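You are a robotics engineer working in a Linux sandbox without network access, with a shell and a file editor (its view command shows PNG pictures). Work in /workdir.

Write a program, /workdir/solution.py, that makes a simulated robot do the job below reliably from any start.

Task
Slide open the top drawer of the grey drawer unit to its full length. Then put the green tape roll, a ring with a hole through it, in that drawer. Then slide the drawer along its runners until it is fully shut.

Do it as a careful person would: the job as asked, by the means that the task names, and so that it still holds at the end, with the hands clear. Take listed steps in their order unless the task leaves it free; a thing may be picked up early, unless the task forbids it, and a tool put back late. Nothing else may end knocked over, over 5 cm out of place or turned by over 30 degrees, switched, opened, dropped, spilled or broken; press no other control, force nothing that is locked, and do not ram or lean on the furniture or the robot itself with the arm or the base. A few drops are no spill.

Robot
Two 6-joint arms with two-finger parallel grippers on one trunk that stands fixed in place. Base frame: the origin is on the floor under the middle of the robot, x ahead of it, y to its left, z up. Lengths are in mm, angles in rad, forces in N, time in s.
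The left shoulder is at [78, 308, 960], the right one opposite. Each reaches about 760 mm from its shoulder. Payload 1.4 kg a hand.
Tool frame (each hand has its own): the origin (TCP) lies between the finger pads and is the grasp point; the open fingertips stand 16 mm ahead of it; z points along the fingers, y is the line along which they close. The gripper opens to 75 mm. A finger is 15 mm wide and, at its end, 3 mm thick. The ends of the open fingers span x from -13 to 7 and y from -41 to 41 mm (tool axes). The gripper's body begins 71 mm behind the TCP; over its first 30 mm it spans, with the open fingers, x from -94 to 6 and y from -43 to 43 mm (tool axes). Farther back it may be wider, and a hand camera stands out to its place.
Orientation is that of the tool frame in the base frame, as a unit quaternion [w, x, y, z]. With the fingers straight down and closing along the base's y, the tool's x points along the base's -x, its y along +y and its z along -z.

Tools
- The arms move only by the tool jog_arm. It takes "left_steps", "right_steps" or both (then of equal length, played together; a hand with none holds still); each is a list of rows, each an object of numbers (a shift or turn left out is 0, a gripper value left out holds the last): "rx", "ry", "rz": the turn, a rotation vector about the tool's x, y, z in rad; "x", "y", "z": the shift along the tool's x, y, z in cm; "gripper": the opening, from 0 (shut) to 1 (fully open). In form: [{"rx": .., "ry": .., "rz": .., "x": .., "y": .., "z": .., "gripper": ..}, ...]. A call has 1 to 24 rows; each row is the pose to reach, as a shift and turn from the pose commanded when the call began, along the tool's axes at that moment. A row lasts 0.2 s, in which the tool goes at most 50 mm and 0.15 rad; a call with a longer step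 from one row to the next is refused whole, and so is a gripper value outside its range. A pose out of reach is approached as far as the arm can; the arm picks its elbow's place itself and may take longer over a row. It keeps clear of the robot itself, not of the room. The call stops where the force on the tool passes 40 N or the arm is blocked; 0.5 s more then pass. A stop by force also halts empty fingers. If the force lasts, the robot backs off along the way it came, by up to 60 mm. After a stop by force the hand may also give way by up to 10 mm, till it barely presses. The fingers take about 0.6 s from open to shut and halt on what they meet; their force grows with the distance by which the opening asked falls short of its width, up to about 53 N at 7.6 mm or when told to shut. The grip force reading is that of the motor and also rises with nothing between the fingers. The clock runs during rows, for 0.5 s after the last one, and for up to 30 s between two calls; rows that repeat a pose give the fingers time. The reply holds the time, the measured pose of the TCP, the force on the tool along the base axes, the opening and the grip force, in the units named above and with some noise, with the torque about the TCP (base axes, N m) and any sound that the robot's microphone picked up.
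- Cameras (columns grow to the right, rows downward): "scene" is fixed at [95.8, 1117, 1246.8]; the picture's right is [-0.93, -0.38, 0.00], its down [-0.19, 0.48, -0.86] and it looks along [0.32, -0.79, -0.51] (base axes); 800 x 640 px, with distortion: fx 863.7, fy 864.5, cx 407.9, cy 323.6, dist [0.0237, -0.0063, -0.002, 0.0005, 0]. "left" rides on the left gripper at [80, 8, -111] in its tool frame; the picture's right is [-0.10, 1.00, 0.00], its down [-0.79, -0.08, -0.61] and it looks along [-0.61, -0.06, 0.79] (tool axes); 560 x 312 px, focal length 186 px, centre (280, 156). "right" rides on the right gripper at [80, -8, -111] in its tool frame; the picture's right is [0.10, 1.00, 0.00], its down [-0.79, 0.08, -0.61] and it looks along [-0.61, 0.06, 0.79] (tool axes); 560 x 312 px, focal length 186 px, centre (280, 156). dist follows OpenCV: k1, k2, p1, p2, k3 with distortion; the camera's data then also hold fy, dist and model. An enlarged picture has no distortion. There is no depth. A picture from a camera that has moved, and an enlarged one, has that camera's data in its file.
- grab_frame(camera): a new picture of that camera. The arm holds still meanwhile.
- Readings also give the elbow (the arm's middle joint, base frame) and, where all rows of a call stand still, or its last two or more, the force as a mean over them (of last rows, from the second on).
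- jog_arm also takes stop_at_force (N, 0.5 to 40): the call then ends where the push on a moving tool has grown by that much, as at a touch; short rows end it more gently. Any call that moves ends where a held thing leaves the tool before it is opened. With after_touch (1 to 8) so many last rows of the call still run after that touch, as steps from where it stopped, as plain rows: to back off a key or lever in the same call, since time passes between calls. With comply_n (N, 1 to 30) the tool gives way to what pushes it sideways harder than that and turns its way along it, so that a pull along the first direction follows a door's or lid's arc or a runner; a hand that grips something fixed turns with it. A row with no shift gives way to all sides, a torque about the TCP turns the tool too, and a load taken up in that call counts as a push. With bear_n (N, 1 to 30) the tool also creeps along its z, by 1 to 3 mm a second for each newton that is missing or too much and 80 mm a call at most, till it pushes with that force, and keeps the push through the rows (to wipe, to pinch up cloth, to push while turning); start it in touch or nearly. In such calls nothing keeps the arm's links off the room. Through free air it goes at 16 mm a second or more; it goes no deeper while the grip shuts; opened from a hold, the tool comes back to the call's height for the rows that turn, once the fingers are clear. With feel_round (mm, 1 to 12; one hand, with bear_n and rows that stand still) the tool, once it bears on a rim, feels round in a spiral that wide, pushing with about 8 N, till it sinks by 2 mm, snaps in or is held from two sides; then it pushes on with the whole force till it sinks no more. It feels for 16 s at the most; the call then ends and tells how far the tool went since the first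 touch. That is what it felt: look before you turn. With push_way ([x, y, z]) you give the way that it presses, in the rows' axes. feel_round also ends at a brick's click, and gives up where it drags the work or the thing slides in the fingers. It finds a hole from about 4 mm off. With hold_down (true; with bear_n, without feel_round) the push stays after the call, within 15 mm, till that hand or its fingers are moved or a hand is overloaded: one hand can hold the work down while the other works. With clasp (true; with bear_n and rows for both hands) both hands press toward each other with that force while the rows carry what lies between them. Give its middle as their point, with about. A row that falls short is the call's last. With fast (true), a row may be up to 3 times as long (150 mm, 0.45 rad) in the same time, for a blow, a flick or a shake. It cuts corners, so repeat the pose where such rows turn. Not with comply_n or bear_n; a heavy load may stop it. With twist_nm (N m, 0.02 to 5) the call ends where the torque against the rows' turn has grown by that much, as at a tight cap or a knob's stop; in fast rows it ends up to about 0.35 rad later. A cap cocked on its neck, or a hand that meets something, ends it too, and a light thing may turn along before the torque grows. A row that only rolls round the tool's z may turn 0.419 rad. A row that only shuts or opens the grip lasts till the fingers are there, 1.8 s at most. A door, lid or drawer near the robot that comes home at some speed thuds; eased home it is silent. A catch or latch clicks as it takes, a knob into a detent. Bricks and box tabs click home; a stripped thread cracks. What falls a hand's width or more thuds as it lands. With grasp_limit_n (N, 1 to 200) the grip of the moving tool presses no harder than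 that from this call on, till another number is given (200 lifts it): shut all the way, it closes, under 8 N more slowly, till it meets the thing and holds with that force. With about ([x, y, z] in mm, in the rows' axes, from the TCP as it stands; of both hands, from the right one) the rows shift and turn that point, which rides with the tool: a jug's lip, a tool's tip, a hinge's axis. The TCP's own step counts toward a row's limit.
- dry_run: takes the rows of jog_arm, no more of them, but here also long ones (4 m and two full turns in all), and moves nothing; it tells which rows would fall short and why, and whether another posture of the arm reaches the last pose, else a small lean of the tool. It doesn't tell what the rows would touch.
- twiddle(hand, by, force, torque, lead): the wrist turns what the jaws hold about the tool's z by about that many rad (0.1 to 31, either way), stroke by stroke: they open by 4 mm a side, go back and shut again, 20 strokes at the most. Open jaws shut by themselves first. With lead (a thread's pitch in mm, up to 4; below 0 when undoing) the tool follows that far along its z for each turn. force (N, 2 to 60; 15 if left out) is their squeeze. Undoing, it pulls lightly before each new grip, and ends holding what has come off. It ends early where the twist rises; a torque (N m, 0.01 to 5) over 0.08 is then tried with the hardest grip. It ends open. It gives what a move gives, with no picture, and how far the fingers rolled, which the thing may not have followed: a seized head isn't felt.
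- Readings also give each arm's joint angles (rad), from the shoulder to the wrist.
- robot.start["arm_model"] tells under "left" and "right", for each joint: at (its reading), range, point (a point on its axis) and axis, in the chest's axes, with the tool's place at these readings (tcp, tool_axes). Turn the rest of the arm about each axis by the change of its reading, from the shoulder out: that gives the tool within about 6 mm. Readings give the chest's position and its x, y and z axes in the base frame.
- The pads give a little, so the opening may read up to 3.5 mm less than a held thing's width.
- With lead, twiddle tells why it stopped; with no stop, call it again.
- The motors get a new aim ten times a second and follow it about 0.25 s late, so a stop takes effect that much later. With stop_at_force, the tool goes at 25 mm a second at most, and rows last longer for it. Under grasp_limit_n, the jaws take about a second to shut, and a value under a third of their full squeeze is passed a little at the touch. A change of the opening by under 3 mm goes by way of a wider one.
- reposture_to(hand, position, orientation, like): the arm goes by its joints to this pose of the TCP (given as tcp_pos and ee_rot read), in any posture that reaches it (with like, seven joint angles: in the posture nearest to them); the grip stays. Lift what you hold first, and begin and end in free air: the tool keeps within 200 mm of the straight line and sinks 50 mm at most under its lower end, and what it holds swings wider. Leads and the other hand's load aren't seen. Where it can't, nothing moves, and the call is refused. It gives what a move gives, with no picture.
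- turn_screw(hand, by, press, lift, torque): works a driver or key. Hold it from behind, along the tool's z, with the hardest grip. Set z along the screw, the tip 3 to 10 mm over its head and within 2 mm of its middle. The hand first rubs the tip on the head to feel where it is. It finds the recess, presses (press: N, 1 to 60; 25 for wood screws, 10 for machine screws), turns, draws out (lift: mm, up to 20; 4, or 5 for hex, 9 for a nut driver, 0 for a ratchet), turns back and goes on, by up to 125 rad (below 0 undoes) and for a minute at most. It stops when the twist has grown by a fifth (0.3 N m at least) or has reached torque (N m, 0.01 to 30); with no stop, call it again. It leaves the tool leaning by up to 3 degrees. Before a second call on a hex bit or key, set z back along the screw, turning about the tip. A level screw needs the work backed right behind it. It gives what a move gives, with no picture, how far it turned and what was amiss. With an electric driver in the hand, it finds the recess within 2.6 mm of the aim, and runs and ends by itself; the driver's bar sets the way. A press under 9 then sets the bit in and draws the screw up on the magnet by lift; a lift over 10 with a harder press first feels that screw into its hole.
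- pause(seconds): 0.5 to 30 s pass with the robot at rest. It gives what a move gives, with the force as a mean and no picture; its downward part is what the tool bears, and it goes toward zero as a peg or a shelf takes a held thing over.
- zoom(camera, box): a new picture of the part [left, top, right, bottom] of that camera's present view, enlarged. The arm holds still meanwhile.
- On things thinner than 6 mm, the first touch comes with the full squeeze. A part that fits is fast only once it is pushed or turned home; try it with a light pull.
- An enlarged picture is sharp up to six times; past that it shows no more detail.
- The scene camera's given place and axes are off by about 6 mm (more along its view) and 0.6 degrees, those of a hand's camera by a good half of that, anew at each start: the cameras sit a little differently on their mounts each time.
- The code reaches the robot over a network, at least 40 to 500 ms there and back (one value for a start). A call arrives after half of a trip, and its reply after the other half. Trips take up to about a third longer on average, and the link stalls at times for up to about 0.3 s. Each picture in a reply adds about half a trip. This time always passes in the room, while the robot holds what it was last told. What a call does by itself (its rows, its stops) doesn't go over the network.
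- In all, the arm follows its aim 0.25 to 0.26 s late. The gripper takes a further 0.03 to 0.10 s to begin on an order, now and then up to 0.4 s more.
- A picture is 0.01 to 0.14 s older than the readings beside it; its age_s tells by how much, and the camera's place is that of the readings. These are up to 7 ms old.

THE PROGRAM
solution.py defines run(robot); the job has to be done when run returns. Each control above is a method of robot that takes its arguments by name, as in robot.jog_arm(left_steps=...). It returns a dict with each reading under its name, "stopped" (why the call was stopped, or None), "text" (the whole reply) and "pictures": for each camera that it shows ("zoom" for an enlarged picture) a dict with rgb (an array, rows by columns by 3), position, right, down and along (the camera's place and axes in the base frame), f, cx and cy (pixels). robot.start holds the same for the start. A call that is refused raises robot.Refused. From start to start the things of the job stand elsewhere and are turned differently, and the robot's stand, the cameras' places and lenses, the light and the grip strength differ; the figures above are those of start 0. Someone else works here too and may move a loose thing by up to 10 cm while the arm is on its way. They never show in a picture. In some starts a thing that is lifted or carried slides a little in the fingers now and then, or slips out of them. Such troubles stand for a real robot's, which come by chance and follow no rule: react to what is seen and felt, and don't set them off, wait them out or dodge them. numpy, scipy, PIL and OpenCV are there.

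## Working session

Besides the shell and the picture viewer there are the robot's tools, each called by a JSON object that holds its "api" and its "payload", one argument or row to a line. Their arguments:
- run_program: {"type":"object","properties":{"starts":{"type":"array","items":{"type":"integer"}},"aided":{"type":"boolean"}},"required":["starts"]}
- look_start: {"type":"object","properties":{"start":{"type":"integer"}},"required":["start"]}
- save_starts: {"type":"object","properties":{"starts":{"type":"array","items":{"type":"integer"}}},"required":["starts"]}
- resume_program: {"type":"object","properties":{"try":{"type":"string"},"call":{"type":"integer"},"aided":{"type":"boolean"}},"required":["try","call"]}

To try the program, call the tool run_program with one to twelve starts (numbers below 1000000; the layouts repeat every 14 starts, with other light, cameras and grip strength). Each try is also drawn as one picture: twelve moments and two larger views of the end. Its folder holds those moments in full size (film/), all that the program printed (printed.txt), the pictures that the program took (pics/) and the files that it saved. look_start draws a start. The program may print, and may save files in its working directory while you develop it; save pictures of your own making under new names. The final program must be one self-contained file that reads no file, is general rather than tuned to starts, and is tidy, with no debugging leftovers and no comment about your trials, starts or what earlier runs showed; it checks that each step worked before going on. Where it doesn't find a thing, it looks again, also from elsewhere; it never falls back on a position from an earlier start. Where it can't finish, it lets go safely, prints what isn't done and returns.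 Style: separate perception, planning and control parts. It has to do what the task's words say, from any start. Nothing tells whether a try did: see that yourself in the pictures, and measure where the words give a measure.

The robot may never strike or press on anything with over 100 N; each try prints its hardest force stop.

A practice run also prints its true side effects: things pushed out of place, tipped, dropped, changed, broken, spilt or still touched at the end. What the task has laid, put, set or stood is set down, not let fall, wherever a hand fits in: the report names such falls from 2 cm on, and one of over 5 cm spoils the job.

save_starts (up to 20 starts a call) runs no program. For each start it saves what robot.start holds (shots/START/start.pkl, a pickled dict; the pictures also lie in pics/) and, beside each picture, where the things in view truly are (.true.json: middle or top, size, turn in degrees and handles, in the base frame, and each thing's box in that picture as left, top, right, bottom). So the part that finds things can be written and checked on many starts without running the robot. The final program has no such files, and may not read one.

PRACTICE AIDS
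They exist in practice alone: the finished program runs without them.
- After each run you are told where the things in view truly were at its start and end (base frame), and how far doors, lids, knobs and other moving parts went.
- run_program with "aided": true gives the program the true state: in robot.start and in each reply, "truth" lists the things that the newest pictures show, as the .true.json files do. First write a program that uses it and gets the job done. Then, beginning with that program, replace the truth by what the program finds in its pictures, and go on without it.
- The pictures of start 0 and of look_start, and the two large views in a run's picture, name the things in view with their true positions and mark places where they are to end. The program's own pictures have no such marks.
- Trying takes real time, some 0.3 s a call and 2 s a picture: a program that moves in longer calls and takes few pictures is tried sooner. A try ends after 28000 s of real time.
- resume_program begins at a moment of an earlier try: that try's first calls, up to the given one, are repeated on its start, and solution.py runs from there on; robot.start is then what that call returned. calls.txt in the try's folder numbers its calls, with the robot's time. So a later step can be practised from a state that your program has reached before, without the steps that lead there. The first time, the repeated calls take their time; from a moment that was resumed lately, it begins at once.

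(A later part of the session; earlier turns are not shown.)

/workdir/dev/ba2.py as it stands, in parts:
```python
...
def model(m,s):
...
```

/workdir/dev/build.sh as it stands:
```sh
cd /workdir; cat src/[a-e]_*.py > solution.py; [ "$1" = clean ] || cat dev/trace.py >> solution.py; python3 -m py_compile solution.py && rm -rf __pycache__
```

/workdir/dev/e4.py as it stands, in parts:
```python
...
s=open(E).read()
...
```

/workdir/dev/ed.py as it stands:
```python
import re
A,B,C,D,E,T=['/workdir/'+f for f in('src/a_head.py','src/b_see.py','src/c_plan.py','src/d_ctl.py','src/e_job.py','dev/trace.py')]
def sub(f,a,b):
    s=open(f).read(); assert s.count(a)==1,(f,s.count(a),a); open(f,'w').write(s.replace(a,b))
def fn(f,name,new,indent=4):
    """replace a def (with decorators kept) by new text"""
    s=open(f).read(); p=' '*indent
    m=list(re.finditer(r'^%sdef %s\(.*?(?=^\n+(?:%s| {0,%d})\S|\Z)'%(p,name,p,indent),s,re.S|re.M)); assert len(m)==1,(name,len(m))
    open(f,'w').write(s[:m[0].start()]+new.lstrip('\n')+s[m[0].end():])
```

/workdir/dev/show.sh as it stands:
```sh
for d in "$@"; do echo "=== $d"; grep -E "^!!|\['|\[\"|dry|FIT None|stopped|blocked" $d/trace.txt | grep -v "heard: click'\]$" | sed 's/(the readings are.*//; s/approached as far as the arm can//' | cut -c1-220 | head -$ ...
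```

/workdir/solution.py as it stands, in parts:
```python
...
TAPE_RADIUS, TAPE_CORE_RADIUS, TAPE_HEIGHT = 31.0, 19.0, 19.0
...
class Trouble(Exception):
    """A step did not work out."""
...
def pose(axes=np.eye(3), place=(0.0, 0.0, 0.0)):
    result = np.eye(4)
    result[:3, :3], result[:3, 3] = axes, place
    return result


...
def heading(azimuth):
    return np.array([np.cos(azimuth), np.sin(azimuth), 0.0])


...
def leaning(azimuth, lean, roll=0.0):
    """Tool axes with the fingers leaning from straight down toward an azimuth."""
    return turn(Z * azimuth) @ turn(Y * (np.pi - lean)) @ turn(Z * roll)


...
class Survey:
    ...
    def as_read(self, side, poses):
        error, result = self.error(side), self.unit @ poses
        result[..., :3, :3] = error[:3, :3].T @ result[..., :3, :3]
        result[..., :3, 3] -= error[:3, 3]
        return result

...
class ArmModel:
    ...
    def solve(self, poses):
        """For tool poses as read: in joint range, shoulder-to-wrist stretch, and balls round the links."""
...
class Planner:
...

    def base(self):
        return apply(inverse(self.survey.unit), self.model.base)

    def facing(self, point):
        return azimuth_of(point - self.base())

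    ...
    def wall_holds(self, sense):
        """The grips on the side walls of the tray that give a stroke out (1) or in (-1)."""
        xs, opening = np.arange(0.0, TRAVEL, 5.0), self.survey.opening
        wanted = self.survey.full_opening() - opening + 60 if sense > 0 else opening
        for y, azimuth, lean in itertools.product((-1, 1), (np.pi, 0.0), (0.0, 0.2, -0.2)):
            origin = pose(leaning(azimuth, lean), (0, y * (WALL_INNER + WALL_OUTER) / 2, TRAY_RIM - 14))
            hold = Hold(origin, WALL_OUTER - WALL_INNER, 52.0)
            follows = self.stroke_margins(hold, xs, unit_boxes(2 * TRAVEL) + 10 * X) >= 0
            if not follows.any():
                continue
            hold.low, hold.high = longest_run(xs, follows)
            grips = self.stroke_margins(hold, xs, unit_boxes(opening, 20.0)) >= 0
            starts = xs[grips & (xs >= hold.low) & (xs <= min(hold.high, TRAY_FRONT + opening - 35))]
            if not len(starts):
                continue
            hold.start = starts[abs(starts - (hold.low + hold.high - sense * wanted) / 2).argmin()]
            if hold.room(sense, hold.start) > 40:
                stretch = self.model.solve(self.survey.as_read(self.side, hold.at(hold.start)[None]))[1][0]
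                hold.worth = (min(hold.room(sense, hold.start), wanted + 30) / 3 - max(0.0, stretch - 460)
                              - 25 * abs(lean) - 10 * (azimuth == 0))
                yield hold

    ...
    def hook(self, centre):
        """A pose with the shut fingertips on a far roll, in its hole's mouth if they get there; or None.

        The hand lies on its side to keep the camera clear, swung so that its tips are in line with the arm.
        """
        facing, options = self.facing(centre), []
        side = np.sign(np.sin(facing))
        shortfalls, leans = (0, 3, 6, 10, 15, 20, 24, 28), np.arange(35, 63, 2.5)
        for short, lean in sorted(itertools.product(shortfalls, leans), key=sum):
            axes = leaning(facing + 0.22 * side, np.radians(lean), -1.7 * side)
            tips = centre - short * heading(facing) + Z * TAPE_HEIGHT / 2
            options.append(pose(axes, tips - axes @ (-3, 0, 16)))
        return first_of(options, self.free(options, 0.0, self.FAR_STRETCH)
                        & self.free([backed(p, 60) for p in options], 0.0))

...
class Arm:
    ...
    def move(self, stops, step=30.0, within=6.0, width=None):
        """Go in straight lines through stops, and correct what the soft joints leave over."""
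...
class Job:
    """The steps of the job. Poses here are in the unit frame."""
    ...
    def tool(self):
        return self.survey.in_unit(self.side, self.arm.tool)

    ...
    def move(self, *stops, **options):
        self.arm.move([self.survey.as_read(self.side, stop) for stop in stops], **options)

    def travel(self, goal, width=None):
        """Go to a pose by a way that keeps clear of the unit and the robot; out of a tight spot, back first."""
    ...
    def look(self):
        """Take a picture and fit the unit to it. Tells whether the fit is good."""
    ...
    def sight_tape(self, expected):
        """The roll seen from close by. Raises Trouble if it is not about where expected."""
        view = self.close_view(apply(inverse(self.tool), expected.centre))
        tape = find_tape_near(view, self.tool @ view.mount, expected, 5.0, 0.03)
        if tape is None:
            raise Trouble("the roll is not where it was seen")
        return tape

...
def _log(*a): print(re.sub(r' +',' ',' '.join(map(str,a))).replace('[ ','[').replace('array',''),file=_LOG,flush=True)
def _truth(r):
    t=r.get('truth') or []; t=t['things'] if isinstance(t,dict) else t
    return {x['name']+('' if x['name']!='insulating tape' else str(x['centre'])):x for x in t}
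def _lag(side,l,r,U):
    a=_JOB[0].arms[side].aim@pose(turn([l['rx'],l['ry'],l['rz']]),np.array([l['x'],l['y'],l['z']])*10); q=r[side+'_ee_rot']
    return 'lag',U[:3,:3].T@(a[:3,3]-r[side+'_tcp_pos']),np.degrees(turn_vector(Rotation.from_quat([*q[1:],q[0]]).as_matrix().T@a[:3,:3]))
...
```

{"api": "run_program", "payload": {
  "starts": [12,21,2,23,11,7],
  "aided": true
}}

```text
start 12: the program ran to its end; ended at 289 s after 164 calls; force stops 0; side effects: none; picture: runs/036_start12/film.png
truly, at the start (base frame, mm): top drawer unit drawer middle [815.0, -100.0, 503.0], slid to 0.0 (shut 0.0, open 455.0); insulating tape middle [708.0, -76.0, 609.0], turned 62.0 degrees; parts scale tare button middle [289.0, 330.0, 769.0], slid to -0.0 (shut 0.0, open 2.0); parts scale middle [375.0, 385.0, 759.0], turned -90.0 degrees; pliers middle [597.0, 373.0, 758.0], turned -30.0 degrees
truly, at the end (base frame, mm): top drawer unit drawer middle [815.0, -100.0, 503.0], slid to 0.0 (shut 0.0, open 455.0); insulating tape middle [1011.0, -143.0, 500.0], turned 53.0 degrees; parts scale tare button middle [289.0, 330.0, 769.0], slid to -0.0 (shut 0.0, open 2.0); parts scale middle [375.0, 385.0, 759.0], turned -90.0 degrees; pliers middle [597.0, 373.0, 758.0], turned -30.0 degrees
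truly, parts that move: top drawer unit drawer slides from 0 (shut) to 455 (open) mm: 0 at the start, 0 to 455 on the way, 0 at the end; parts scale tare button slides from 0 (shut) to 2 (open) mm: -0 at the start, -0 to -0 on the way, -0 at the end; middle drawer unit drawer slides from 0 (shut) to 455 (open) mm: 0 at the start, 0 to 0 on the way, 0 at the end
Done: find the drawer unit
Done: open the top drawer fully
Done: put the green tape roll in the drawer
Done: shut the drawer

start 21: the program ran to its end; ended at 305 s after 172 calls; force stops 0; side effects: none; picture: runs/036_start21/film.png
truly, at the start (base frame, mm): top drawer unit drawer middle [765.0, -50.0, 503.0], slid to 0.0 (shut 0.0, open 455.0); insulating tape middle [707.0, -76.0, 609.0], turned -124.0 degrees; parts scale middle [325.0, 435.0, 759.0], turned -90.0 degrees; pliers middle [547.0, 423.0, 758.0], turned -30.0 degrees
truly, at the end (base frame, mm): top drawer unit drawer middle [765.0, -50.0, 503.0], slid to 0.0 (shut 0.0, open 455.0); insulating tape middle [931.0, -106.0, 500.0], turned -153.0 degrees; parts scale middle [325.0, 435.0, 759.0], turned -90.0 degrees; pliers middle [547.0, 423.0, 758.0], turned -30.0 degrees
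truly, parts that move: top drawer unit drawer slides from 0 (shut) to 455 (open) mm: 0 at the start, 0 to 433 on the way, 0 at the end; middle drawer unit drawer slides from 0 (shut) to 455 (open) mm: 0 at the start, 0 to 0 on the way, 0 at the end
Done: find the drawer unit
  the robot's column stops the drawer about 433 of 455 mm out
Done: open the top drawer fully
Done: put the green tape roll in the drawer
Done: shut the drawer

start 2: the program ran to its end; ended at 251 s after 161 calls; force stops 0; side effects: none; picture: runs/036_start2/film.png
truly, at the start (base frame, mm): top drawer unit drawer middle [611.0, 400.0, 503.0], slid to 0.0 (shut 0.0, open 455.0); insulating tape middle [639.0, 550.0, 609.0], turned -12.0 degrees; pliers middle [123.0, 580.0, 758.0], turned 15.0 degrees; parts scale middle [-43.0, 431.0, 759.0], turned -45.0 degrees; cell tester middle [197.0, 728.0, 759.0], turned -45.0 degrees; pencil middle [286.0, 746.0, 754.0], turned -37.0 degrees; pen pot middle [374.0, 785.0, 799.0], turned -45.0 degrees; small cube middle [28.0, 714.0, 770.0], turned -42.0 degrees
truly, at the end (base frame, mm): top drawer unit drawer middle [611.0, 400.0, 503.0], slid to 0.0 (shut 0.0, open 455.0); pliers middle [123.0, 580.0, 758.0], turned 15.0 degrees; parts scale middle [-43.0, 431.0, 759.0], turned -45.0 degrees; cell tester middle [197.0, 728.0, 759.0], turned -45.0 degrees; pencil middle [286.0, 746.0, 754.0], turned -37.0 degrees; pen pot middle [374.0, 785.0, 799.0], turned -45.0 degrees; small cube middle [28.0, 714.0, 770.0], turned -42.0 degrees
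truly, parts that move: top drawer unit drawer slides from 0 (shut) to 455 (open) mm: 0 at the start, 0 to 414.5 on the way, 0 at the end; middle drawer unit drawer slides from 0 (shut) to 455 (open) mm: 0 at the start, 0 to 0 on the way, 0 at the end; test key slides from 0 (shut) to 2 (open) mm: -0 at the start, -0 to -0 on the way, -0 at the end
Done: find the drawer unit
  the robot's column stops the drawer about 408 of 455 mm out
Done: open the top drawer fully
Done: put the green tape roll in the drawer
Done: shut the drawer

start 23: the program ran to its end; ended at 293 s after 165 calls; force stops 0; side effects: none; picture: runs/036_start23/film.png
truly, at the start (base frame, mm): top drawer unit drawer middle [815.0, -100.0, 503.0], slid to 0.0 (shut 0.0, open 455.0); insulating tape middle [702.0, -43.0, 609.0], turned -52.0 degrees; parts scale tare button middle [289.0, 330.0, 769.0], slid to -0.0 (shut 0.0, open 2.0); parts scale middle [375.0, 385.0, 759.0], turned -90.0 degrees; pliers middle [597.0, 373.0, 758.0], turned -30.0 degrees
truly, at the end (base frame, mm): top drawer unit drawer middle [815.0, -100.0, 503.0], slid to 0.2 (shut 0.0, open 455.0); insulating tape middle [998.0, -150.0, 500.0], turned -67.0 degrees; parts scale tare button middle [289.0, 330.0, 769.0], slid to -0.0 (shut 0.0, open 2.0); parts scale middle [375.0, 385.0, 759.0], turned -90.0 degrees; pliers middle [597.0, 373.0, 758.0], turned -30.0 degrees
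truly, parts that move: top drawer unit drawer slides from 0 (shut) to 455 (open) mm: 0 at the start, 0 to 455 on the way, 0.2 at the end; parts scale tare button slides from 0 (shut) to 2 (open) mm: -0 at the start, -0 to -0 on the way, -0 at the end; middle drawer unit drawer slides from 0 (shut) to 455 (open) mm: 0 at the start, 0 to 0 on the way, 0 at the end
Done: find the drawer unit
Done: open the top drawer fully
Done: put the green tape roll in the drawer
Done: shut the drawer

start 11: the program ran to its end; ended at 232 s after 146 calls; force stops 0; side effects: none; picture: runs/036_start11/film.png
truly, at the start (base frame, mm): top drawer unit drawer middle [647.0, 435.0, 503.0], slid to 0.0 (shut 0.0, open 455.0); insulating tape middle [695.0, 385.0, 609.0], turned -132.0 degrees; parts scale middle [-7.0, 467.0, 759.0], turned -45.0 degrees
truly, at the end (base frame, mm): top drawer unit drawer middle [647.0, 435.0, 503.0], slid to 0.0 (shut 0.0, open 455.0); insulating tape middle [831.0, 513.0, 500.0], turned -114.0 degrees; pliers middle [158.0, 615.0, 758.0], turned 15.0 degrees; parts scale middle [-7.0, 467.0, 759.0], turned -45.0 degrees
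truly, parts that move: top drawer unit drawer slides from 0 (shut) to 455 (open) mm: 0 at the start, 0 to 455 on the way, 0 at the end; middle drawer unit drawer slides from 0 (shut) to 455 (open) mm: 0 at the start, 0 to 0 on the way, 0 at the end
Done: find the drawer unit
Done: open the top drawer fully
Done: put the green tape roll in the drawer
Done: shut the drawer

start 7: the program ran to its end; ended at 265 s after 157 calls; force stops 0; side effects: none; picture: runs/036_start7/film.png
truly, at the start (base frame, mm): top drawer unit drawer middle [765.0, -50.0, 503.0], slid to 0.0 (shut 0.0, open 455.0); insulating tape middle [707.0, -76.0, 609.0], turned -124.0 degrees; parts scale tare button middle [239.0, 380.0, 769.0], slid to -0.0 (shut 0.0, open 2.0); parts scale middle [325.0, 435.0, 759.0], turned -90.0 degrees; pliers middle [547.0, 423.0, 758.0], turned -30.0 degrees
truly, at the end (base frame, mm): top drawer unit drawer middle [765.0, -50.0, 503.0], slid to 0.0 (shut 0.0, open 455.0); parts scale tare button middle [239.0, 380.0, 769.0], slid to -0.0 (shut 0.0, open 2.0); parts scale middle [325.0, 435.0, 759.0], turned -90.0 degrees; pliers middle [547.0, 423.0, 758.0], turned -30.0 degrees
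truly, parts that move: top drawer unit drawer slides from 0 (shut) to 455 (open) mm: 0 at the start, 0 to 433 on the way, 0 at the end; parts scale tare button slides from 0 (shut) to 2 (open) mm: -0 at the start, -0 to -0 on the way, -0 at the end; middle drawer unit drawer slides from 0 (shut) to 455 (open) mm: 0 at the start, 0 to 0 on the way, 0 at the end
Done: find the drawer unit
  the robot's column stops the drawer about 434 of 455 mm out
Done: open the top drawer fully
Done: put the green tape roll in the drawer
Done: shut the drawer
```

```bash
cd /workdir; N=14 sh dev/show.sh runs/036_* | cut -c1-400; for s in 12 21 23 2; do echo; awk '/>> drag_nearer/{on=1} on{print} />> pick/&&on{exit}' runs/036_start$s/trace.txt | cut -c1-170; done
```

```text
=== runs/036_start11
6:101/0.69(+0) 9:117/0.67(+0) 22:81/0.67(+6) 25:79/0.70(+3) 42:84/0.72(+11) 60:167/0.78(+3) 64:185/0.82(+6) 68:36/0.84(+0) 82:76/0.81(+0) 91:81/0.66(+0) 104:67/0.66(+1) 108:78/0.66(-1) 123:105/0.71(+0) 127:114/0.71(+4) 144:104/0.62(+0) 
=== runs/036_start12
78 t146 r 5 [-136.1 -38.2 660.6] lag [8.3 3. -26.4] [2. -0.4 -0.2] F [0 0 2] w 0.0 ['right hand out of reach, : row 4 (row 4: the arm is stretched; short by 4.0 mm and 0.0 rad)']
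6:109/0.78(+0) 10:139/0.84(+0) 22:84/0.68(-0) 25:92/0.73(-1) 40:87/0.80(+3) 61:171/0.79(+4) 65:190/0.86(+5) 70:76/0.71(+0) 88:117/0.76(+0) 102:81/0.69(+0) 111:114/0.81(+1) 126:102/0.77(-2) 130:93/0.77(+2) 142:123/0.82(-0) 146:162/0.85(+1) 161:148/0.83(-0) 
=== runs/036_start2
7:120/0.80(+0) 10:105/0.64(+0) 21:106/0.72(-3) 24:108/0.72(-2) 39:66/0.70(+1) 56:155/0.75(+4) 59:162/0.82(+6) 66:29/0.87(-6) 80:30/0.84(-6) 96:77/0.81(-6) 106:61/0.62(-6) 121:88/0.69(-3) 125:93/0.74(-3) 138:94/0.68(-1) 142:118/0.75(+2) 159:107/0.68(+2) 
=== runs/036_start21
6:106/0.74(+0) 9:116/0.69(+0) 21:81/0.68(-7) 26:81/0.68(-8) 42:88/0.78(-4) 62:169/0.75(+3) 66:171/0.78(+4) 71:97/0.81(-0) 91:95/0.76(-0) 105:82/0.69(-0) 119:84/0.67(+1) 134:91/0.75(-4) 137:93/0.73(-4) 150:110/0.78(-1) 154:141/0.79(+1) 170:123/0.75(+1) 
=== runs/036_start23
6:104/0.75(+0) 9:115/0.73(-0) 21:98/0.71(-5) 24:95/0.65(-6) 37:87/0.77(-1) 58:178/0.80(+2) 62:181/0.84(+4) 67:69/0.80(+0) 88:113/0.74(+0) 103:83/0.71(+0) 111:114/0.81(+1) 126:99/0.81(-4) 129:111/0.82(+0) 142:120/0.74(-0) 145:100/0.76(+0) 148:124/0.82(+0) 162:134/0.82(+0) 
=== runs/036_start7
6:104/0.72(+0) 9:100/0.63(-0) 21:88/0.61(+1) 24:92/0.64(+1) 37:88/0.78(+2) 56:159/0.74(+4) 60:169/0.78(+5) 65:89/0.76(+1) 83:101/0.81(+1) 96:75/0.63(+1) 105:100/0.73(+1) 119:90/0.74(-3) 122:97/0.72(-4) 135:109/0.73(-1) 139:129/0.73(+0) 155:122/0.76(+1) 

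>> drag_nearer 18.0
 hook right [-122.7 -26.5 630.6] lean 45 az 92
68 t132 r 24 [5. 11.9 700.1] lag [-1.5 1.1 -4.5] [-0.1 -0.3 0.5] F [3 0 2] w 0.0 
69 t135 r 10 [-83.1 -21.2 675.6] lag [0.8 0.2 -3.4] [-0.2 -0.4 0.1] F [10 4 7] w 0.0 
70 FIT score 76 share 0.71 open 455.0 true 455.0 chg [1.2 -0.3 -1.2] [1.9 4.1 11.2 0. ] yaw 178.7 mount [-1.1 4. 2.9]
71 TAPE (([-133.4, -31.1, 612.7]), [0.04, -0.03, 1.0]) true (([-134., -24., 609.]), 0)
72 t139 r 6 [-107.6 -30.3 657.2] lag [1.8 -0.3 -5.4] [0.7 0.1 0.1] F [12 4 6] w 0.0 
73 t140 r 1 [-107.4 -30.2 655. ] lag [2.6 -0.9 -5.1] [0.6 0. 0.1] F [7 3 4] w 0.0 
74 TAPE (([-134.4, -31.9, 612.8]), [0.03, -0.04, 1.0]) true (([-134., -24., 609.]), 0)
75 t142 r 3 [-117.5 -33.5 628.3] lag [-3.1 -0.9 6.5] [-0.8 0.5 0.3] F [-4 0 -2] w 0.0 
76 t144 r 2 [-121.3 -32.8 633.4] lag [-4.9 -1.7 13. ] [-0.9 0.5 0.1] F [-8 -2 -6] w 0.0 
77 t144 r 1 [-122.7 -34. 641.2] lag [-5.1 -1.2 11. ] [-0.7 0.4 0.2] F [0 1 -2] w 0.0 
78 t146 r 5 [-136.1 -38.2 660.6] lag [8.3 3. -26.4] [2. -0.4 -0.2] F [0 0 2] w 0.0 ['right hand out of reach, approached as far as the arm can: row 4 (row 4: the arm is s
79 t152 r 24 [-86.4 75.2 635.9] lag [-3.8 2.1 5.5] [-0.1 -0. -0.2] F [-8 -2 -5] w 0.0 
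80 t154 r 5 [-80. 98.4 635.4] lag [-2.3 2.3 6. ] [-0.1 -0. -0.2] F [-5 -2 -4] w 0.0 
81 t155 r 3 [-78.5 99.8 651.9] lag [-3.9 1. 7.5] [-0.1 0. -0.3] F [-8 -2 -8] w 0.0 
82 t157 r 7 [-41.6 102.4 697.2] lag [-5.7 1.5 9.4] [-1. 0. -0.3] F [-4 -1 -5] w 0.0 
83 t158 r 2 [-45.2 103.4 707.1] lag [-7.3 1.7 11. ] [-0.6 0. -0.3] F [-1 -1 -3] w 0.0 
>> locate_tape
84 TAPE (([-99.9, 92.1, 613.5]), [0.04, -0.03, 1.0]) true (([-98., 98., 609.]), 0)
>> pick

>> drag_nearer 18.0
 hook right [-171.5 24.5 630.1] lean 48 az 91
69 t134 r 24 [-38.5 49.5 695.4] lag [-1.7 1.5 -3.1] [-0. -0.5 0.7] F [6 1 3] w 0.1 
70 t136 r 10 [-127.5 33.8 674. ] lag [0.9 -1.8 -5.2] [-0.1 -0.1 0.1] F [6 1 4] w 0.1 
71 FIT score 97 share 0.81 open 432.9 true 433.0 chg [-1.9 -0.8 1.1] [-1.8 6.8 1.8 0. ] yaw -179.6 mount [1.6 -1. 2.4]
72 TAPE (([-183.2, 31.1, 607.3]), [0.05, -0.02, 1.0]) true (([-183., 26., 609.]), 0)
73 t140 r 5 [-156.6 29.3 650.8] lag [2.2 0.2 -7.3] [0.5 -0.3 -0.2] F [9 3 5] w 0.1 
74 t141 r 1 [-156.8 30.1 650.6] lag [3.7 1.4 -9.2] [0.5 -0.3 -0.2] F [-1 0 1] w 0.1 
75 t142 r 1 [-156.4 31.2 649.9] lag [4.7 1.4 -10.1] [0.5 -0.1 -0.2] F [-2 0 0] w 0.1 
76 TAPE (([-184. , 33.6, 607.2]), [0.05, -0.03, 1.0]) true (([-183., 26., 609.]), 0)
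77 t144 r 3 [-169.2 30.7 630.4] lag [1.7 2.5 -6.8] [0.6 -0. -0.3] F [9 2 5] w 0.1 
78 t145 r 1 [-169.7 33.5 630.7] lag [-0.7 1. -3.7] [0.2 0.1 -0.2] F [6 2 4] w 0.1 
79 t146 r 1 [-174.6 31.6 637.1] lag [1.9 1.4 -7.3] [0.8 0. -0.4] F [4 1 2] w 0.1 
80 t147 r 1 [-174.3 31.7 636.7] lag [3.5 1.5 -9.6] [0.8 0. -0.4] F [-1 0 0] w 0.1 
81 t148 r 1 [-172.9 32.4 633.7] lag [3.6 1. -8.6] [0.4 0.1 -0.2] F [3 1 4] w 0.1 
82 t150 r 5 [-177.5 30.5 624.3] lag [8.2 2.9 -17.2] [1.9 -0.2 -0.6] F [13 5 9] w 0.1 
83 t154 r 15 [-113.5 44.8 624.3] lag [15.2 3.1 -17.2] [3.7 -1. -0.8] F [-4 -1 -1] w 0.1 
84 t156 r 3 [-101.8 47.6 625.3] lag [3.5 0.2 -0.2] [1.1 -0.3 -0.5] F [-6 -1 -8] w 0.1 
85 t158 r 8 [-65.6 54.1 667.6] lag [-2.3 -2.4 9.6] [-1.2 0.3 0.3] F [-6 -2 -7] w 0.1 
86 t159 r 2 [-69.8 49.8 685.2] lag [-1.4 -0.8 5.1] [-0.2 -0. 0.2] F [-4 -1 -3] w 0.1 
>> locate_tape
87 TAPE (([-113.6, 49.3, 606.5]), [0.05, -0.03, 1.0]) true (([-114., 45., 609.]), 0) (([18., -60., 500.]), 0)
>> pick

>> drag_nearer 18.0
 hook right [-117.9 -59.8 630.1] lean 48 az 94
65 t131 r 24 [4.3 -14.6 695.2] lag [-2.6 1.9 -3.7] [-0.1 -0.4 0.3] F [4 0 3] w 0.0 
66 t134 r 9 [-76.6 -50.3 674.4] lag [1. -0.7 -5.1] [0.2 -0.3 -0.1] F [3 2 3] w 0.0 
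67 FIT score 69 share 0.80 open 455.0 true 455.0 chg [0.2 -1.4 0. ] [1.8 -4.3 -2.4 0. ] yaw -179.6 mount [0.9 0.9 -2.5]
68 TAPE (([-127.7, -62.9, 610.8]), [0.04, -0.03, 1.0]) true (([-128., -57., 609.]), 0)
69 t137 r 5 [-101. -63.4 654.1] lag [2.2 1.4 -7. ] [0.6 -0.3 -0.2] F [7 4 4] w 0.0 
70 t138 r 1 [-101.3 -62.9 654.3] lag [3.7 3. -9.1] [0.6 -0.4 -0.3] F [-2 -2 1] w 0.0 
71 t139 r 1 [-100.5 -62.2 653.3] lag [4.2 3.7 -10. ] [0.5 -0.3 -0.2] F [-1 0 1] w 0.0 
72 TAPE (([-127.4, -61.4, 612.1]), [0.03, -0.05, 1.0]) true (([-128., -57., 609.]), 0)
73 t142 r 3 [-113. -63.7 636.1] lag [1.7 4.9 -7.4] [0.9 -0.2 -0.1] F [12 4 8] w 0.0 
74 t143 r 1 [-114.7 -59.9 635.6] lag [0.8 2.3 -4.3] [0.4 0.1 -0.1] F [6 1 4] w 0.0 
75 t144 r 1 [-113.2 -60.5 633.9] lag [-1.4 0.6 0.2] [0. 0.1 0.1] F [10 4 5] w 0.0 
76 t145 r 1 [-114.2 -60.3 635.5] lag [-2.3 -1.2 2.4] [-0.2 0.3 0. ] F [10 4 4] w 0.0 
77 t146 r 1 [-115.7 -62.5 638.6] lag [-1.8 -0.5 1.6] [-0.2 0.1 0.1] F [5 1 2] w 0.0 
78 t148 r 5 [-120. -63.2 629.3] lag [2.5 0.2 -7.1] [0.6 0. -0. ] F [0 0 1] w 0.0 
79 t153 r 24 [-86.6 43.2 627.3] lag [3.3 5.3 -5.1] [1.4 -0.5 -0.1] F [-2 -1 -1] w 0.0 
80 t154 r 3 [-83.2 56.5 627.2] lag [4.2 5.9 -5. ] [1.5 -0.8 -0.2] F [-4 -2 -3] w 0.0 
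81 t156 r 3 [-75.5 60.9 632.2] lag [-3.5 1.5 8. ] [-0.4 -0.2 -0.1] F [-7 -1 -8] w 0.0 
82 t158 r 7 [-38.8 65.7 675. ] lag [-4.2 1.1 9.4] [-1.2 -0.1 -0.1] F [-4 0 -5] w 0.0 
83 t159 r 2 [-44.3 65.4 690. ] lag [-2.8 2. 7. ] [-0.4 -0.4 -0.2] F [-4 0 -6] w 0.0 
>> locate_tape
84 TAPE (([-86.3, 61.3, 610.5]), [0.05, -0.04, 1.0]) true (([-86., 62., 609.]), 0)
>> pick

>> drag_nearer 18.0
 hook left [-369.5 -82.4 632.3] lean 35 az -92
63 t115 l 24 [-254.9 -72.6 700.7] lag [-3.3 -2.2 -3.6] [-0.1 -0.4 -0.4] F [4 -2 1] w 0.0 
64 t118 l 9 [-337.1 -85.6 687.8] lag [0.6 -3.6 -6.5] [-0.6 -0.7 -0.1] F [6 -2 4] w 0.0 
65 t118 l 1 [-335.5 -86.8 682.1] lag [0.7 -4.3 -7.1] [-0.3 -0.6 -0.2] F [1 0 1] w 0.0 
66 FIT score 29 share 0.87 open 408.1 true 414.4 chg [-1. -2. 1.9] [9.9 -10.6 -8.4 0. ] yaw -135.3 mount [1. 6.8 -4.4]
67 TAPE (([-374.2, -86.6, 611.5]), [0.08, 0.02, 1.0]) true (([-367., -87., 609.]), 0)
68 t121 l 4 [-353. -87.9 658.4] lag [1.1 -3.3 -7.1] [-0.6 -0.4 0.2] F [10 -3 6] w 0.0 
69 TAPE (([-373.6, -88.5, 610.9]), [0.07, 0.02, 1.0]) true (([-367., -87., 609.]), 0)
70 t122 l 3 [-364.1 -86.5 640.7] lag [0.8 -3.7 -8.1] [-0.7 -0.3 0.2] F [10 -3 6] w 0.0 
71 t124 l 5 [-365.7 -86.8 624.1] lag [2.4 -3.3 -9.5] [-0.7 -0.2 0.1] F [11 -4 6] w 0.0 
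72 t126 l 6 [-352.8 -98. 625.3] lag [10.2 -7.6 -10.7] [-2.8 -1. 0.6] F [-8 4 -5] w 0.0 
73 t127 l 3 [-340.3 -103.5 625.7] lag [-2.4 -2.1 6.9] [-0.1 -0. 0.3] F [0 1 -2] w 0.0 
74 t129 l 7 [-310.3 -111.7 676.1] lag [-4.6 1.2 7.8] [1. 0.2 -0.1] F [-6 2 -4] w 0.0 
75 t130 l 2 [-313. -109.5 683.8] lag [-6.4 3.3 11.6] [1.1 0.3 -0.1] F [0 -1 -2] w 0.0 
>> locate_tape
76 TAPE (([-349.2, -98.5, 612.2]), [0.09, 0.02, 1.0]) true (([-342.9, -102.5, 609. ]), 0)
>> pick
```

```bash
cd /workdir/dev; cat > e7.py <<'E'
from ed import *
sub(C,'''        facing, options = self.facing(centre), []
        side = np.sign(np.sin(facing))
        shortfalls, leans = (0, 3, 6, 10, 15, 20, 24, 28), np.arange(35, 63, 2.5)
        for short, lean in sorted(itertools.product(shortfalls, leans), key=sum):
            axes = leaning(facing + 0.22 * side, np.radians(lean), -1.7 * side)
            tips = centre - short * heading(facing) + Z * TAPE_HEIGHT / 2
            options.append(pose(axes, tips - axes @ (-3, 0, 16)))
        return''','''        facing, options, costs = self.facing(centre), [], []
        side = np.sign(np.sin(facing))
        for short, lean in itertools.product((0, 3, 6, 10, 15, 20, 24, 28), np.arange(35, 63, 2.5)):
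            axes = leaning(facing + 0.22 * side, np.radians(lean), -1.7 * side)
            tips = centre - short * heading(facing) + Z * TAPE_HEIGHT / 2
            options.append(pose(axes, tips - axes @ (-3, 0, 16)))
            costs.append(short + lean + max(0.0, self.stretch(options[-1]) - 495))
        options = np.array(options)[np.argsort(costs)]
        return''')
sub(C,'''                stretch = self.model.solve(self.survey.as_read(self.side, hold.at(hold.start)[None]))[1][0]
''','''                stretch = self.stretch(hold.at(hold.start))
''')
sub(C,'''    def base(self):
''','''    def stretch(self, tool):
        return self.model.solve(self.survey.as_read(self.side, tool[None]))[1][0]

    def base(self):
''')
E
python3 e7.py; cat > far.py <<'E'

# ---- development: nudge the roll out to the edge of reach, once ----
_drag=Job.drag_nearer; _PUSHED=[]
def _pushing(s,tape,press):
    if not _PUSHED:
        _PUSHED.append(1)
        target=718
        P=s.planner; f=P.facing(tape.centre); o=heading(f); b=P.base()*(1,1,0); D=np.linalg.norm((tape.centre-b)[:2])
        sd=np.sign(np.sin(f)); axes=leaning(f+0.22*sd,np.radians(55),sd*-1.7)
        at=lambda x,z: pose(axes,b+o*x+Z*z-axes@(-3,0,16))
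        s.travel(at(D-60,680),0.0); s.look(); tape=s.sight_tape(tape)
        f=P.facing(tape.centre); o=heading(f); b=P.base()*(1,1,0)
        s.move(at(D-50,611),step=8.,within=3.); s.move(at(target-33,611),step=3.,within=5.); s.move(at(D-70,680),step=10.,within=12.)
        _log('PUSHED to',target); raise Trouble('nudged')
    P=s.planner; _log('FAR',np.linalg.norm((tape.centre-P.base())[:2]))
    return _drag(s,tape,press)
Job.drag_nearer=_pushing
E
cd ..; sh dev/build.sh; cat dev/far.py >> solution.py
```

```text
(no output)
```

{"api": "run_program", "payload": {
  "starts": [12,21,23,26,7,37],
  "aided": true
}}

```text
start 12: the program ran to its end; ended at 312 s after 185 calls; force stops 0; side effects: none; picture: runs/037_start12/film.png
truly, at the start (base frame, mm): top drawer unit drawer middle [815.0, -100.0, 503.0], slid to 0.0 (shut 0.0, open 455.0); insulating tape middle [708.0, -76.0, 609.0], turned 62.0 degrees; parts scale tare button middle [289.0, 330.0, 769.0], slid to -0.0 (shut 0.0, open 2.0); parts scale middle [375.0, 385.0, 759.0], turned -90.0 degrees; pliers middle [597.0, 373.0, 758.0], turned -30.0 degrees
truly, at the end (base frame, mm): top drawer unit drawer middle [815.0, -100.0, 503.0], slid to 0.0 (shut 0.0, open 455.0); insulating tape middle [1014.0, -151.0, 500.0], turned 43.0 degrees; parts scale tare button middle [289.0, 330.0, 769.0], slid to -0.0 (shut 0.0, open 2.0); parts scale middle [375.0, 385.0, 759.0], turned -90.0 degrees; pliers middle [597.0, 373.0, 758.0], turned -30.0 degrees
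truly, parts that move: top drawer unit drawer slides from 0 (shut) to 455 (open) mm: 0 at the start, 0 to 455 on the way, 0 at the end; parts scale tare button slides from 0 (shut) to 2 (open) mm: -0 at the start, -0 to -0 on the way, -0 at the end; middle drawer unit drawer slides from 0 (shut) to 455 (open) mm: 0 at the start, 0 to 0 on the way, 0 at the end
Done: find the drawer unit
Done: open the top drawer fully
  nudged
Done: put the green tape roll in the drawer
Done: shut the drawer

start 21: the program ran to its end; ended at 300 s after 170 calls; force stops 0; side effects: none; picture: runs/037_start21/film.png
truly, at the start (base frame, mm): top drawer unit drawer middle [765.0, -50.0, 503.0], slid to 0.0 (shut 0.0, open 455.0); insulating tape middle [707.0, -76.0, 609.0], turned -124.0 degrees; parts scale middle [325.0, 435.0, 759.0], turned -90.0 degrees; pliers middle [547.0, 423.0, 758.0], turned -30.0 degrees
truly, at the end (base frame, mm): top drawer unit drawer middle [765.0, -50.0, 503.0], slid to 0.1 (shut 0.0, open 455.0); insulating tape middle [886.0, -89.0, 500.0], turned -146.0 degrees; parts scale middle [325.0, 435.0, 759.0], turned -90.0 degrees; pliers middle [547.0, 423.0, 758.0], turned -30.0 degrees
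truly, parts that move: top drawer unit drawer slides from 0 (shut) to 455 (open) mm: 0 at the start, 0 to 433 on the way, 0.1 at the end; middle drawer unit drawer slides from 0 (shut) to 455 (open) mm: 0 at the start, 0 to 0 on the way, 0 at the end
Done: find the drawer unit
  the robot's column stops the drawer about 433 of 455 mm out
Done: open the top drawer fully
  nudged
Done: put the green tape roll in the drawer
Done: shut the drawer

start 23: the program ran to its end; ended at 297 s after 172 calls; force stops 0; side effects: none; picture: runs/037_start23/film.png
truly, at the start (base frame, mm): top drawer unit drawer middle [815.0, -100.0, 503.0], slid to 0.0 (shut 0.0, open 455.0); insulating tape middle [702.0, -43.0, 609.0], turned -52.0 degrees; parts scale tare button middle [289.0, 330.0, 769.0], slid to -0.0 (shut 0.0, open 2.0); parts scale middle [375.0, 385.0, 759.0], turned -90.0 degrees; pliers middle [597.0, 373.0, 758.0], turned -30.0 degrees
truly, at the end (base frame, mm): top drawer unit drawer middle [815.0, -100.0, 503.0], slid to 0.2 (shut 0.0, open 455.0); insulating tape middle [988.0, -144.0, 500.0], turned -44.0 degrees; parts scale tare button middle [289.0, 330.0, 769.0], slid to -0.0 (shut 0.0, open 2.0); parts scale middle [375.0, 385.0, 759.0], turned -90.0 degrees; pliers middle [597.0, 373.0, 758.0], turned -30.0 degrees
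truly, parts that move: top drawer unit drawer slides from 0 (shut) to 455 (open) mm: 0 at the start, 0 to 455 on the way, 0.2 at the end; parts scale tare button slides from 0 (shut) to 2 (open) mm: -0 at the start, -0 to -0 on the way, -0 at the end; middle drawer unit drawer slides from 0 (shut) to 455 (open) mm: 0 at the start, 0 to 0 on the way, 0 at the end
Done: find the drawer unit
Done: open the top drawer fully
  nudged
Done: put the green tape roll in the drawer
Done: shut the drawer

start 26: the program ran to its end; ended at 282 s after 172 calls; force stops 0; side effects: none; picture: runs/037_start26/film.png
truly, at the start (base frame, mm): top drawer unit drawer middle [815.0, -100.0, 503.0], slid to 0.0 (shut 0.0, open 455.0); insulating tape middle [708.0, -76.0, 609.0], turned 62.0 degrees; parts scale middle [375.0, 385.0, 759.0], turned -90.0 degrees; pliers middle [597.0, 373.0, 758.0], turned -30.0 degrees
truly, at the end (base frame, mm): top drawer unit drawer middle [815.0, -100.0, 503.0], slid to 0.0 (shut 0.0, open 455.0); parts scale middle [375.0, 385.0, 759.0], turned -90.0 degrees; pliers middle [597.0, 373.0, 758.0], turned -30.0 degrees
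truly, parts that move: top drawer unit drawer slides from 0 (shut) to 455 (open) mm: 0 at the start, 0 to 455 on the way, 0 at the end; middle drawer unit drawer slides from 0 (shut) to 455 (open) mm: 0 at the start, 0 to 0 on the way, 0 at the end
Done: find the drawer unit
Done: open the top drawer fully
  nudged
Done: put the green tape roll in the drawer
Done: shut the drawer

start 7: the program ran to its end; ended at 285 s after 174 calls; force stops 0; side effects: none; picture: runs/037_start7/film.png
truly, at the start (base frame, mm): top drawer unit drawer middle [765.0, -50.0, 503.0], slid to 0.0 (shut 0.0, open 455.0); insulating tape middle [707.0, -76.0, 609.0], turned -124.0 degrees; parts scale tare button middle [239.0, 380.0, 769.0], slid to -0.0 (shut 0.0, open 2.0); parts scale middle [325.0, 435.0, 759.0], turned -90.0 degrees; pliers middle [547.0, 423.0, 758.0], turned -30.0 degrees
truly, at the end (base frame, mm): top drawer unit drawer middle [765.0, -50.0, 503.0], slid to 0.0 (shut 0.0, open 455.0); parts scale tare button middle [239.0, 380.0, 769.0], slid to -0.0 (shut 0.0, open 2.0); parts scale middle [325.0, 435.0, 759.0], turned -90.0 degrees; pliers middle [547.0, 423.0, 758.0], turned -30.0 degrees
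truly, parts that move: top drawer unit drawer slides from 0 (shut) to 455 (open) mm: 0 at the start, 0 to 433 on the way, 0 at the end; parts scale tare button slides from 0 (shut) to 2 (open) mm: -0 at the start, -0 to -0 on the way, -0 at the end; middle drawer unit drawer slides from 0 (shut) to 455 (open) mm: 0 at the start, 0 to 0 on the way, 0 at the end
Done: find the drawer unit
  the robot's column stops the drawer about 434 of 455 mm out
Done: open the top drawer fully
  nudged
Done: put the green tape roll in the drawer
Done: shut the drawer

start 37: the program ran to its end; ended at 268 s after 170 calls; force stops 0; side effects: none; picture: runs/037_start37/film.png
truly, at the start (base frame, mm): top drawer unit drawer middle [815.0, -100.0, 503.0], slid to 0.0 (shut 0.0, open 455.0); insulating tape middle [702.0, -43.0, 609.0], turned -52.0 degrees; parts scale tare button middle [289.0, 330.0, 769.0], slid to -0.0 (shut 0.0, open 2.0); parts scale middle [375.0, 385.0, 759.0], turned -90.0 degrees; pliers middle [597.0, 373.0, 758.0], turned -30.0 degrees
truly, at the end (base frame, mm): top drawer unit drawer middle [815.0, -100.0, 503.0], slid to 0.1 (shut 0.0, open 455.0); parts scale tare button middle [289.0, 330.0, 769.0], slid to -0.0 (shut 0.0, open 2.0); parts scale middle [375.0, 385.0, 759.0], turned -90.0 degrees
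truly, parts that move: top drawer unit drawer slides from 0 (shut) to 455 (open) mm: 0 at the start, 0 to 455 on the way, 0.1 at the end; parts scale tare button slides from 0 (shut) to 2 (open) mm: -0 at the start, -0 to -0 on the way, -0 at the end; middle drawer unit drawer slides from 0 (shut) to 455 (open) mm: 0 at the start, 0 to 0 on the way, 0 at the end
Done: find the drawer unit
Done: open the top drawer fully
  nudged
Done: put the green tape roll in the drawer
Done: shut the drawer
```

```bash
cd /workdir; tail -20 solution.py | head -5; grep -E "FAR|PUSHED|hook|!!|out of reach" runs/037_*/trace.txt | cut -c1-190
```

```text
    try: j.run()
    finally:
        _pk.dump(dict(rec=_REC,tray=j.tray and vars(j.tray),unit=j.survey.unit,true=_TU,model=robot.start['arm_model']),open('rec.pkl','wb')); _log('cpu',_tm.process_time())

# ---- development: nudge the roll out to the edge of reach, once ----
runs/037_start12/trace.txt:PUSHED to 718
runs/037_start12/trace.txt:FAR 720.0809086253416
runs/037_start12/trace.txt: hook right [-126. -30.2 628.5] lean 55 az 93
runs/037_start21/trace.txt:PUSHED to 718
runs/037_start21/trace.txt:FAR 723.3113754223914
runs/037_start21/trace.txt: hook right [-188.3 29.5 628.5] lean 55 az 91
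runs/037_start23/trace.txt:PUSHED to 718
runs/037_start23/trace.txt:FAR 723.3863104760591
runs/037_start23/trace.txt: hook right [-126.1 -58.9 629. ] lean 52 az 95
runs/037_start26/trace.txt:PUSHED to 718
runs/037_start26/trace.txt:FAR 719.9291248303366
runs/037_start26/trace.txt: hook right [-127.5 -29.2 627.9] lean 57 az 93
runs/037_start37/trace.txt:PUSHED to 718
runs/037_start37/trace.txt:FAR 713.592828681449
runs/037_start37/trace.txt: hook right [-134.3 -55.6 628.5] lean 55 az 94
runs/037_start7/trace.txt:PUSHED to 718
runs/037_start7/trace.txt:FAR 724.791040617746
runs/037_start7/trace.txt: hook right [-184.1 26.5 629. ] lean 52 az 91
```

```bash
cd /workdir; sh dev/build.sh clean; awk 'length>112{print FILENAME": "FNR": "length}' solution.py; grep -n -i -E "truth|pickle|open\(|development|_log|trace|start [0-9]|debug|TODO" solution.py; python3 -m pyflakes solution.py 2>&1 | head; wc -l solution.py; tail -5 solution.py; cp solution.py dev/final_v3.py
```

```text
python3.13: No module named pyflakes
1530 solution.py
            print(f"Not done: {name}")


def run(robot):
    Job(robot).run()
```

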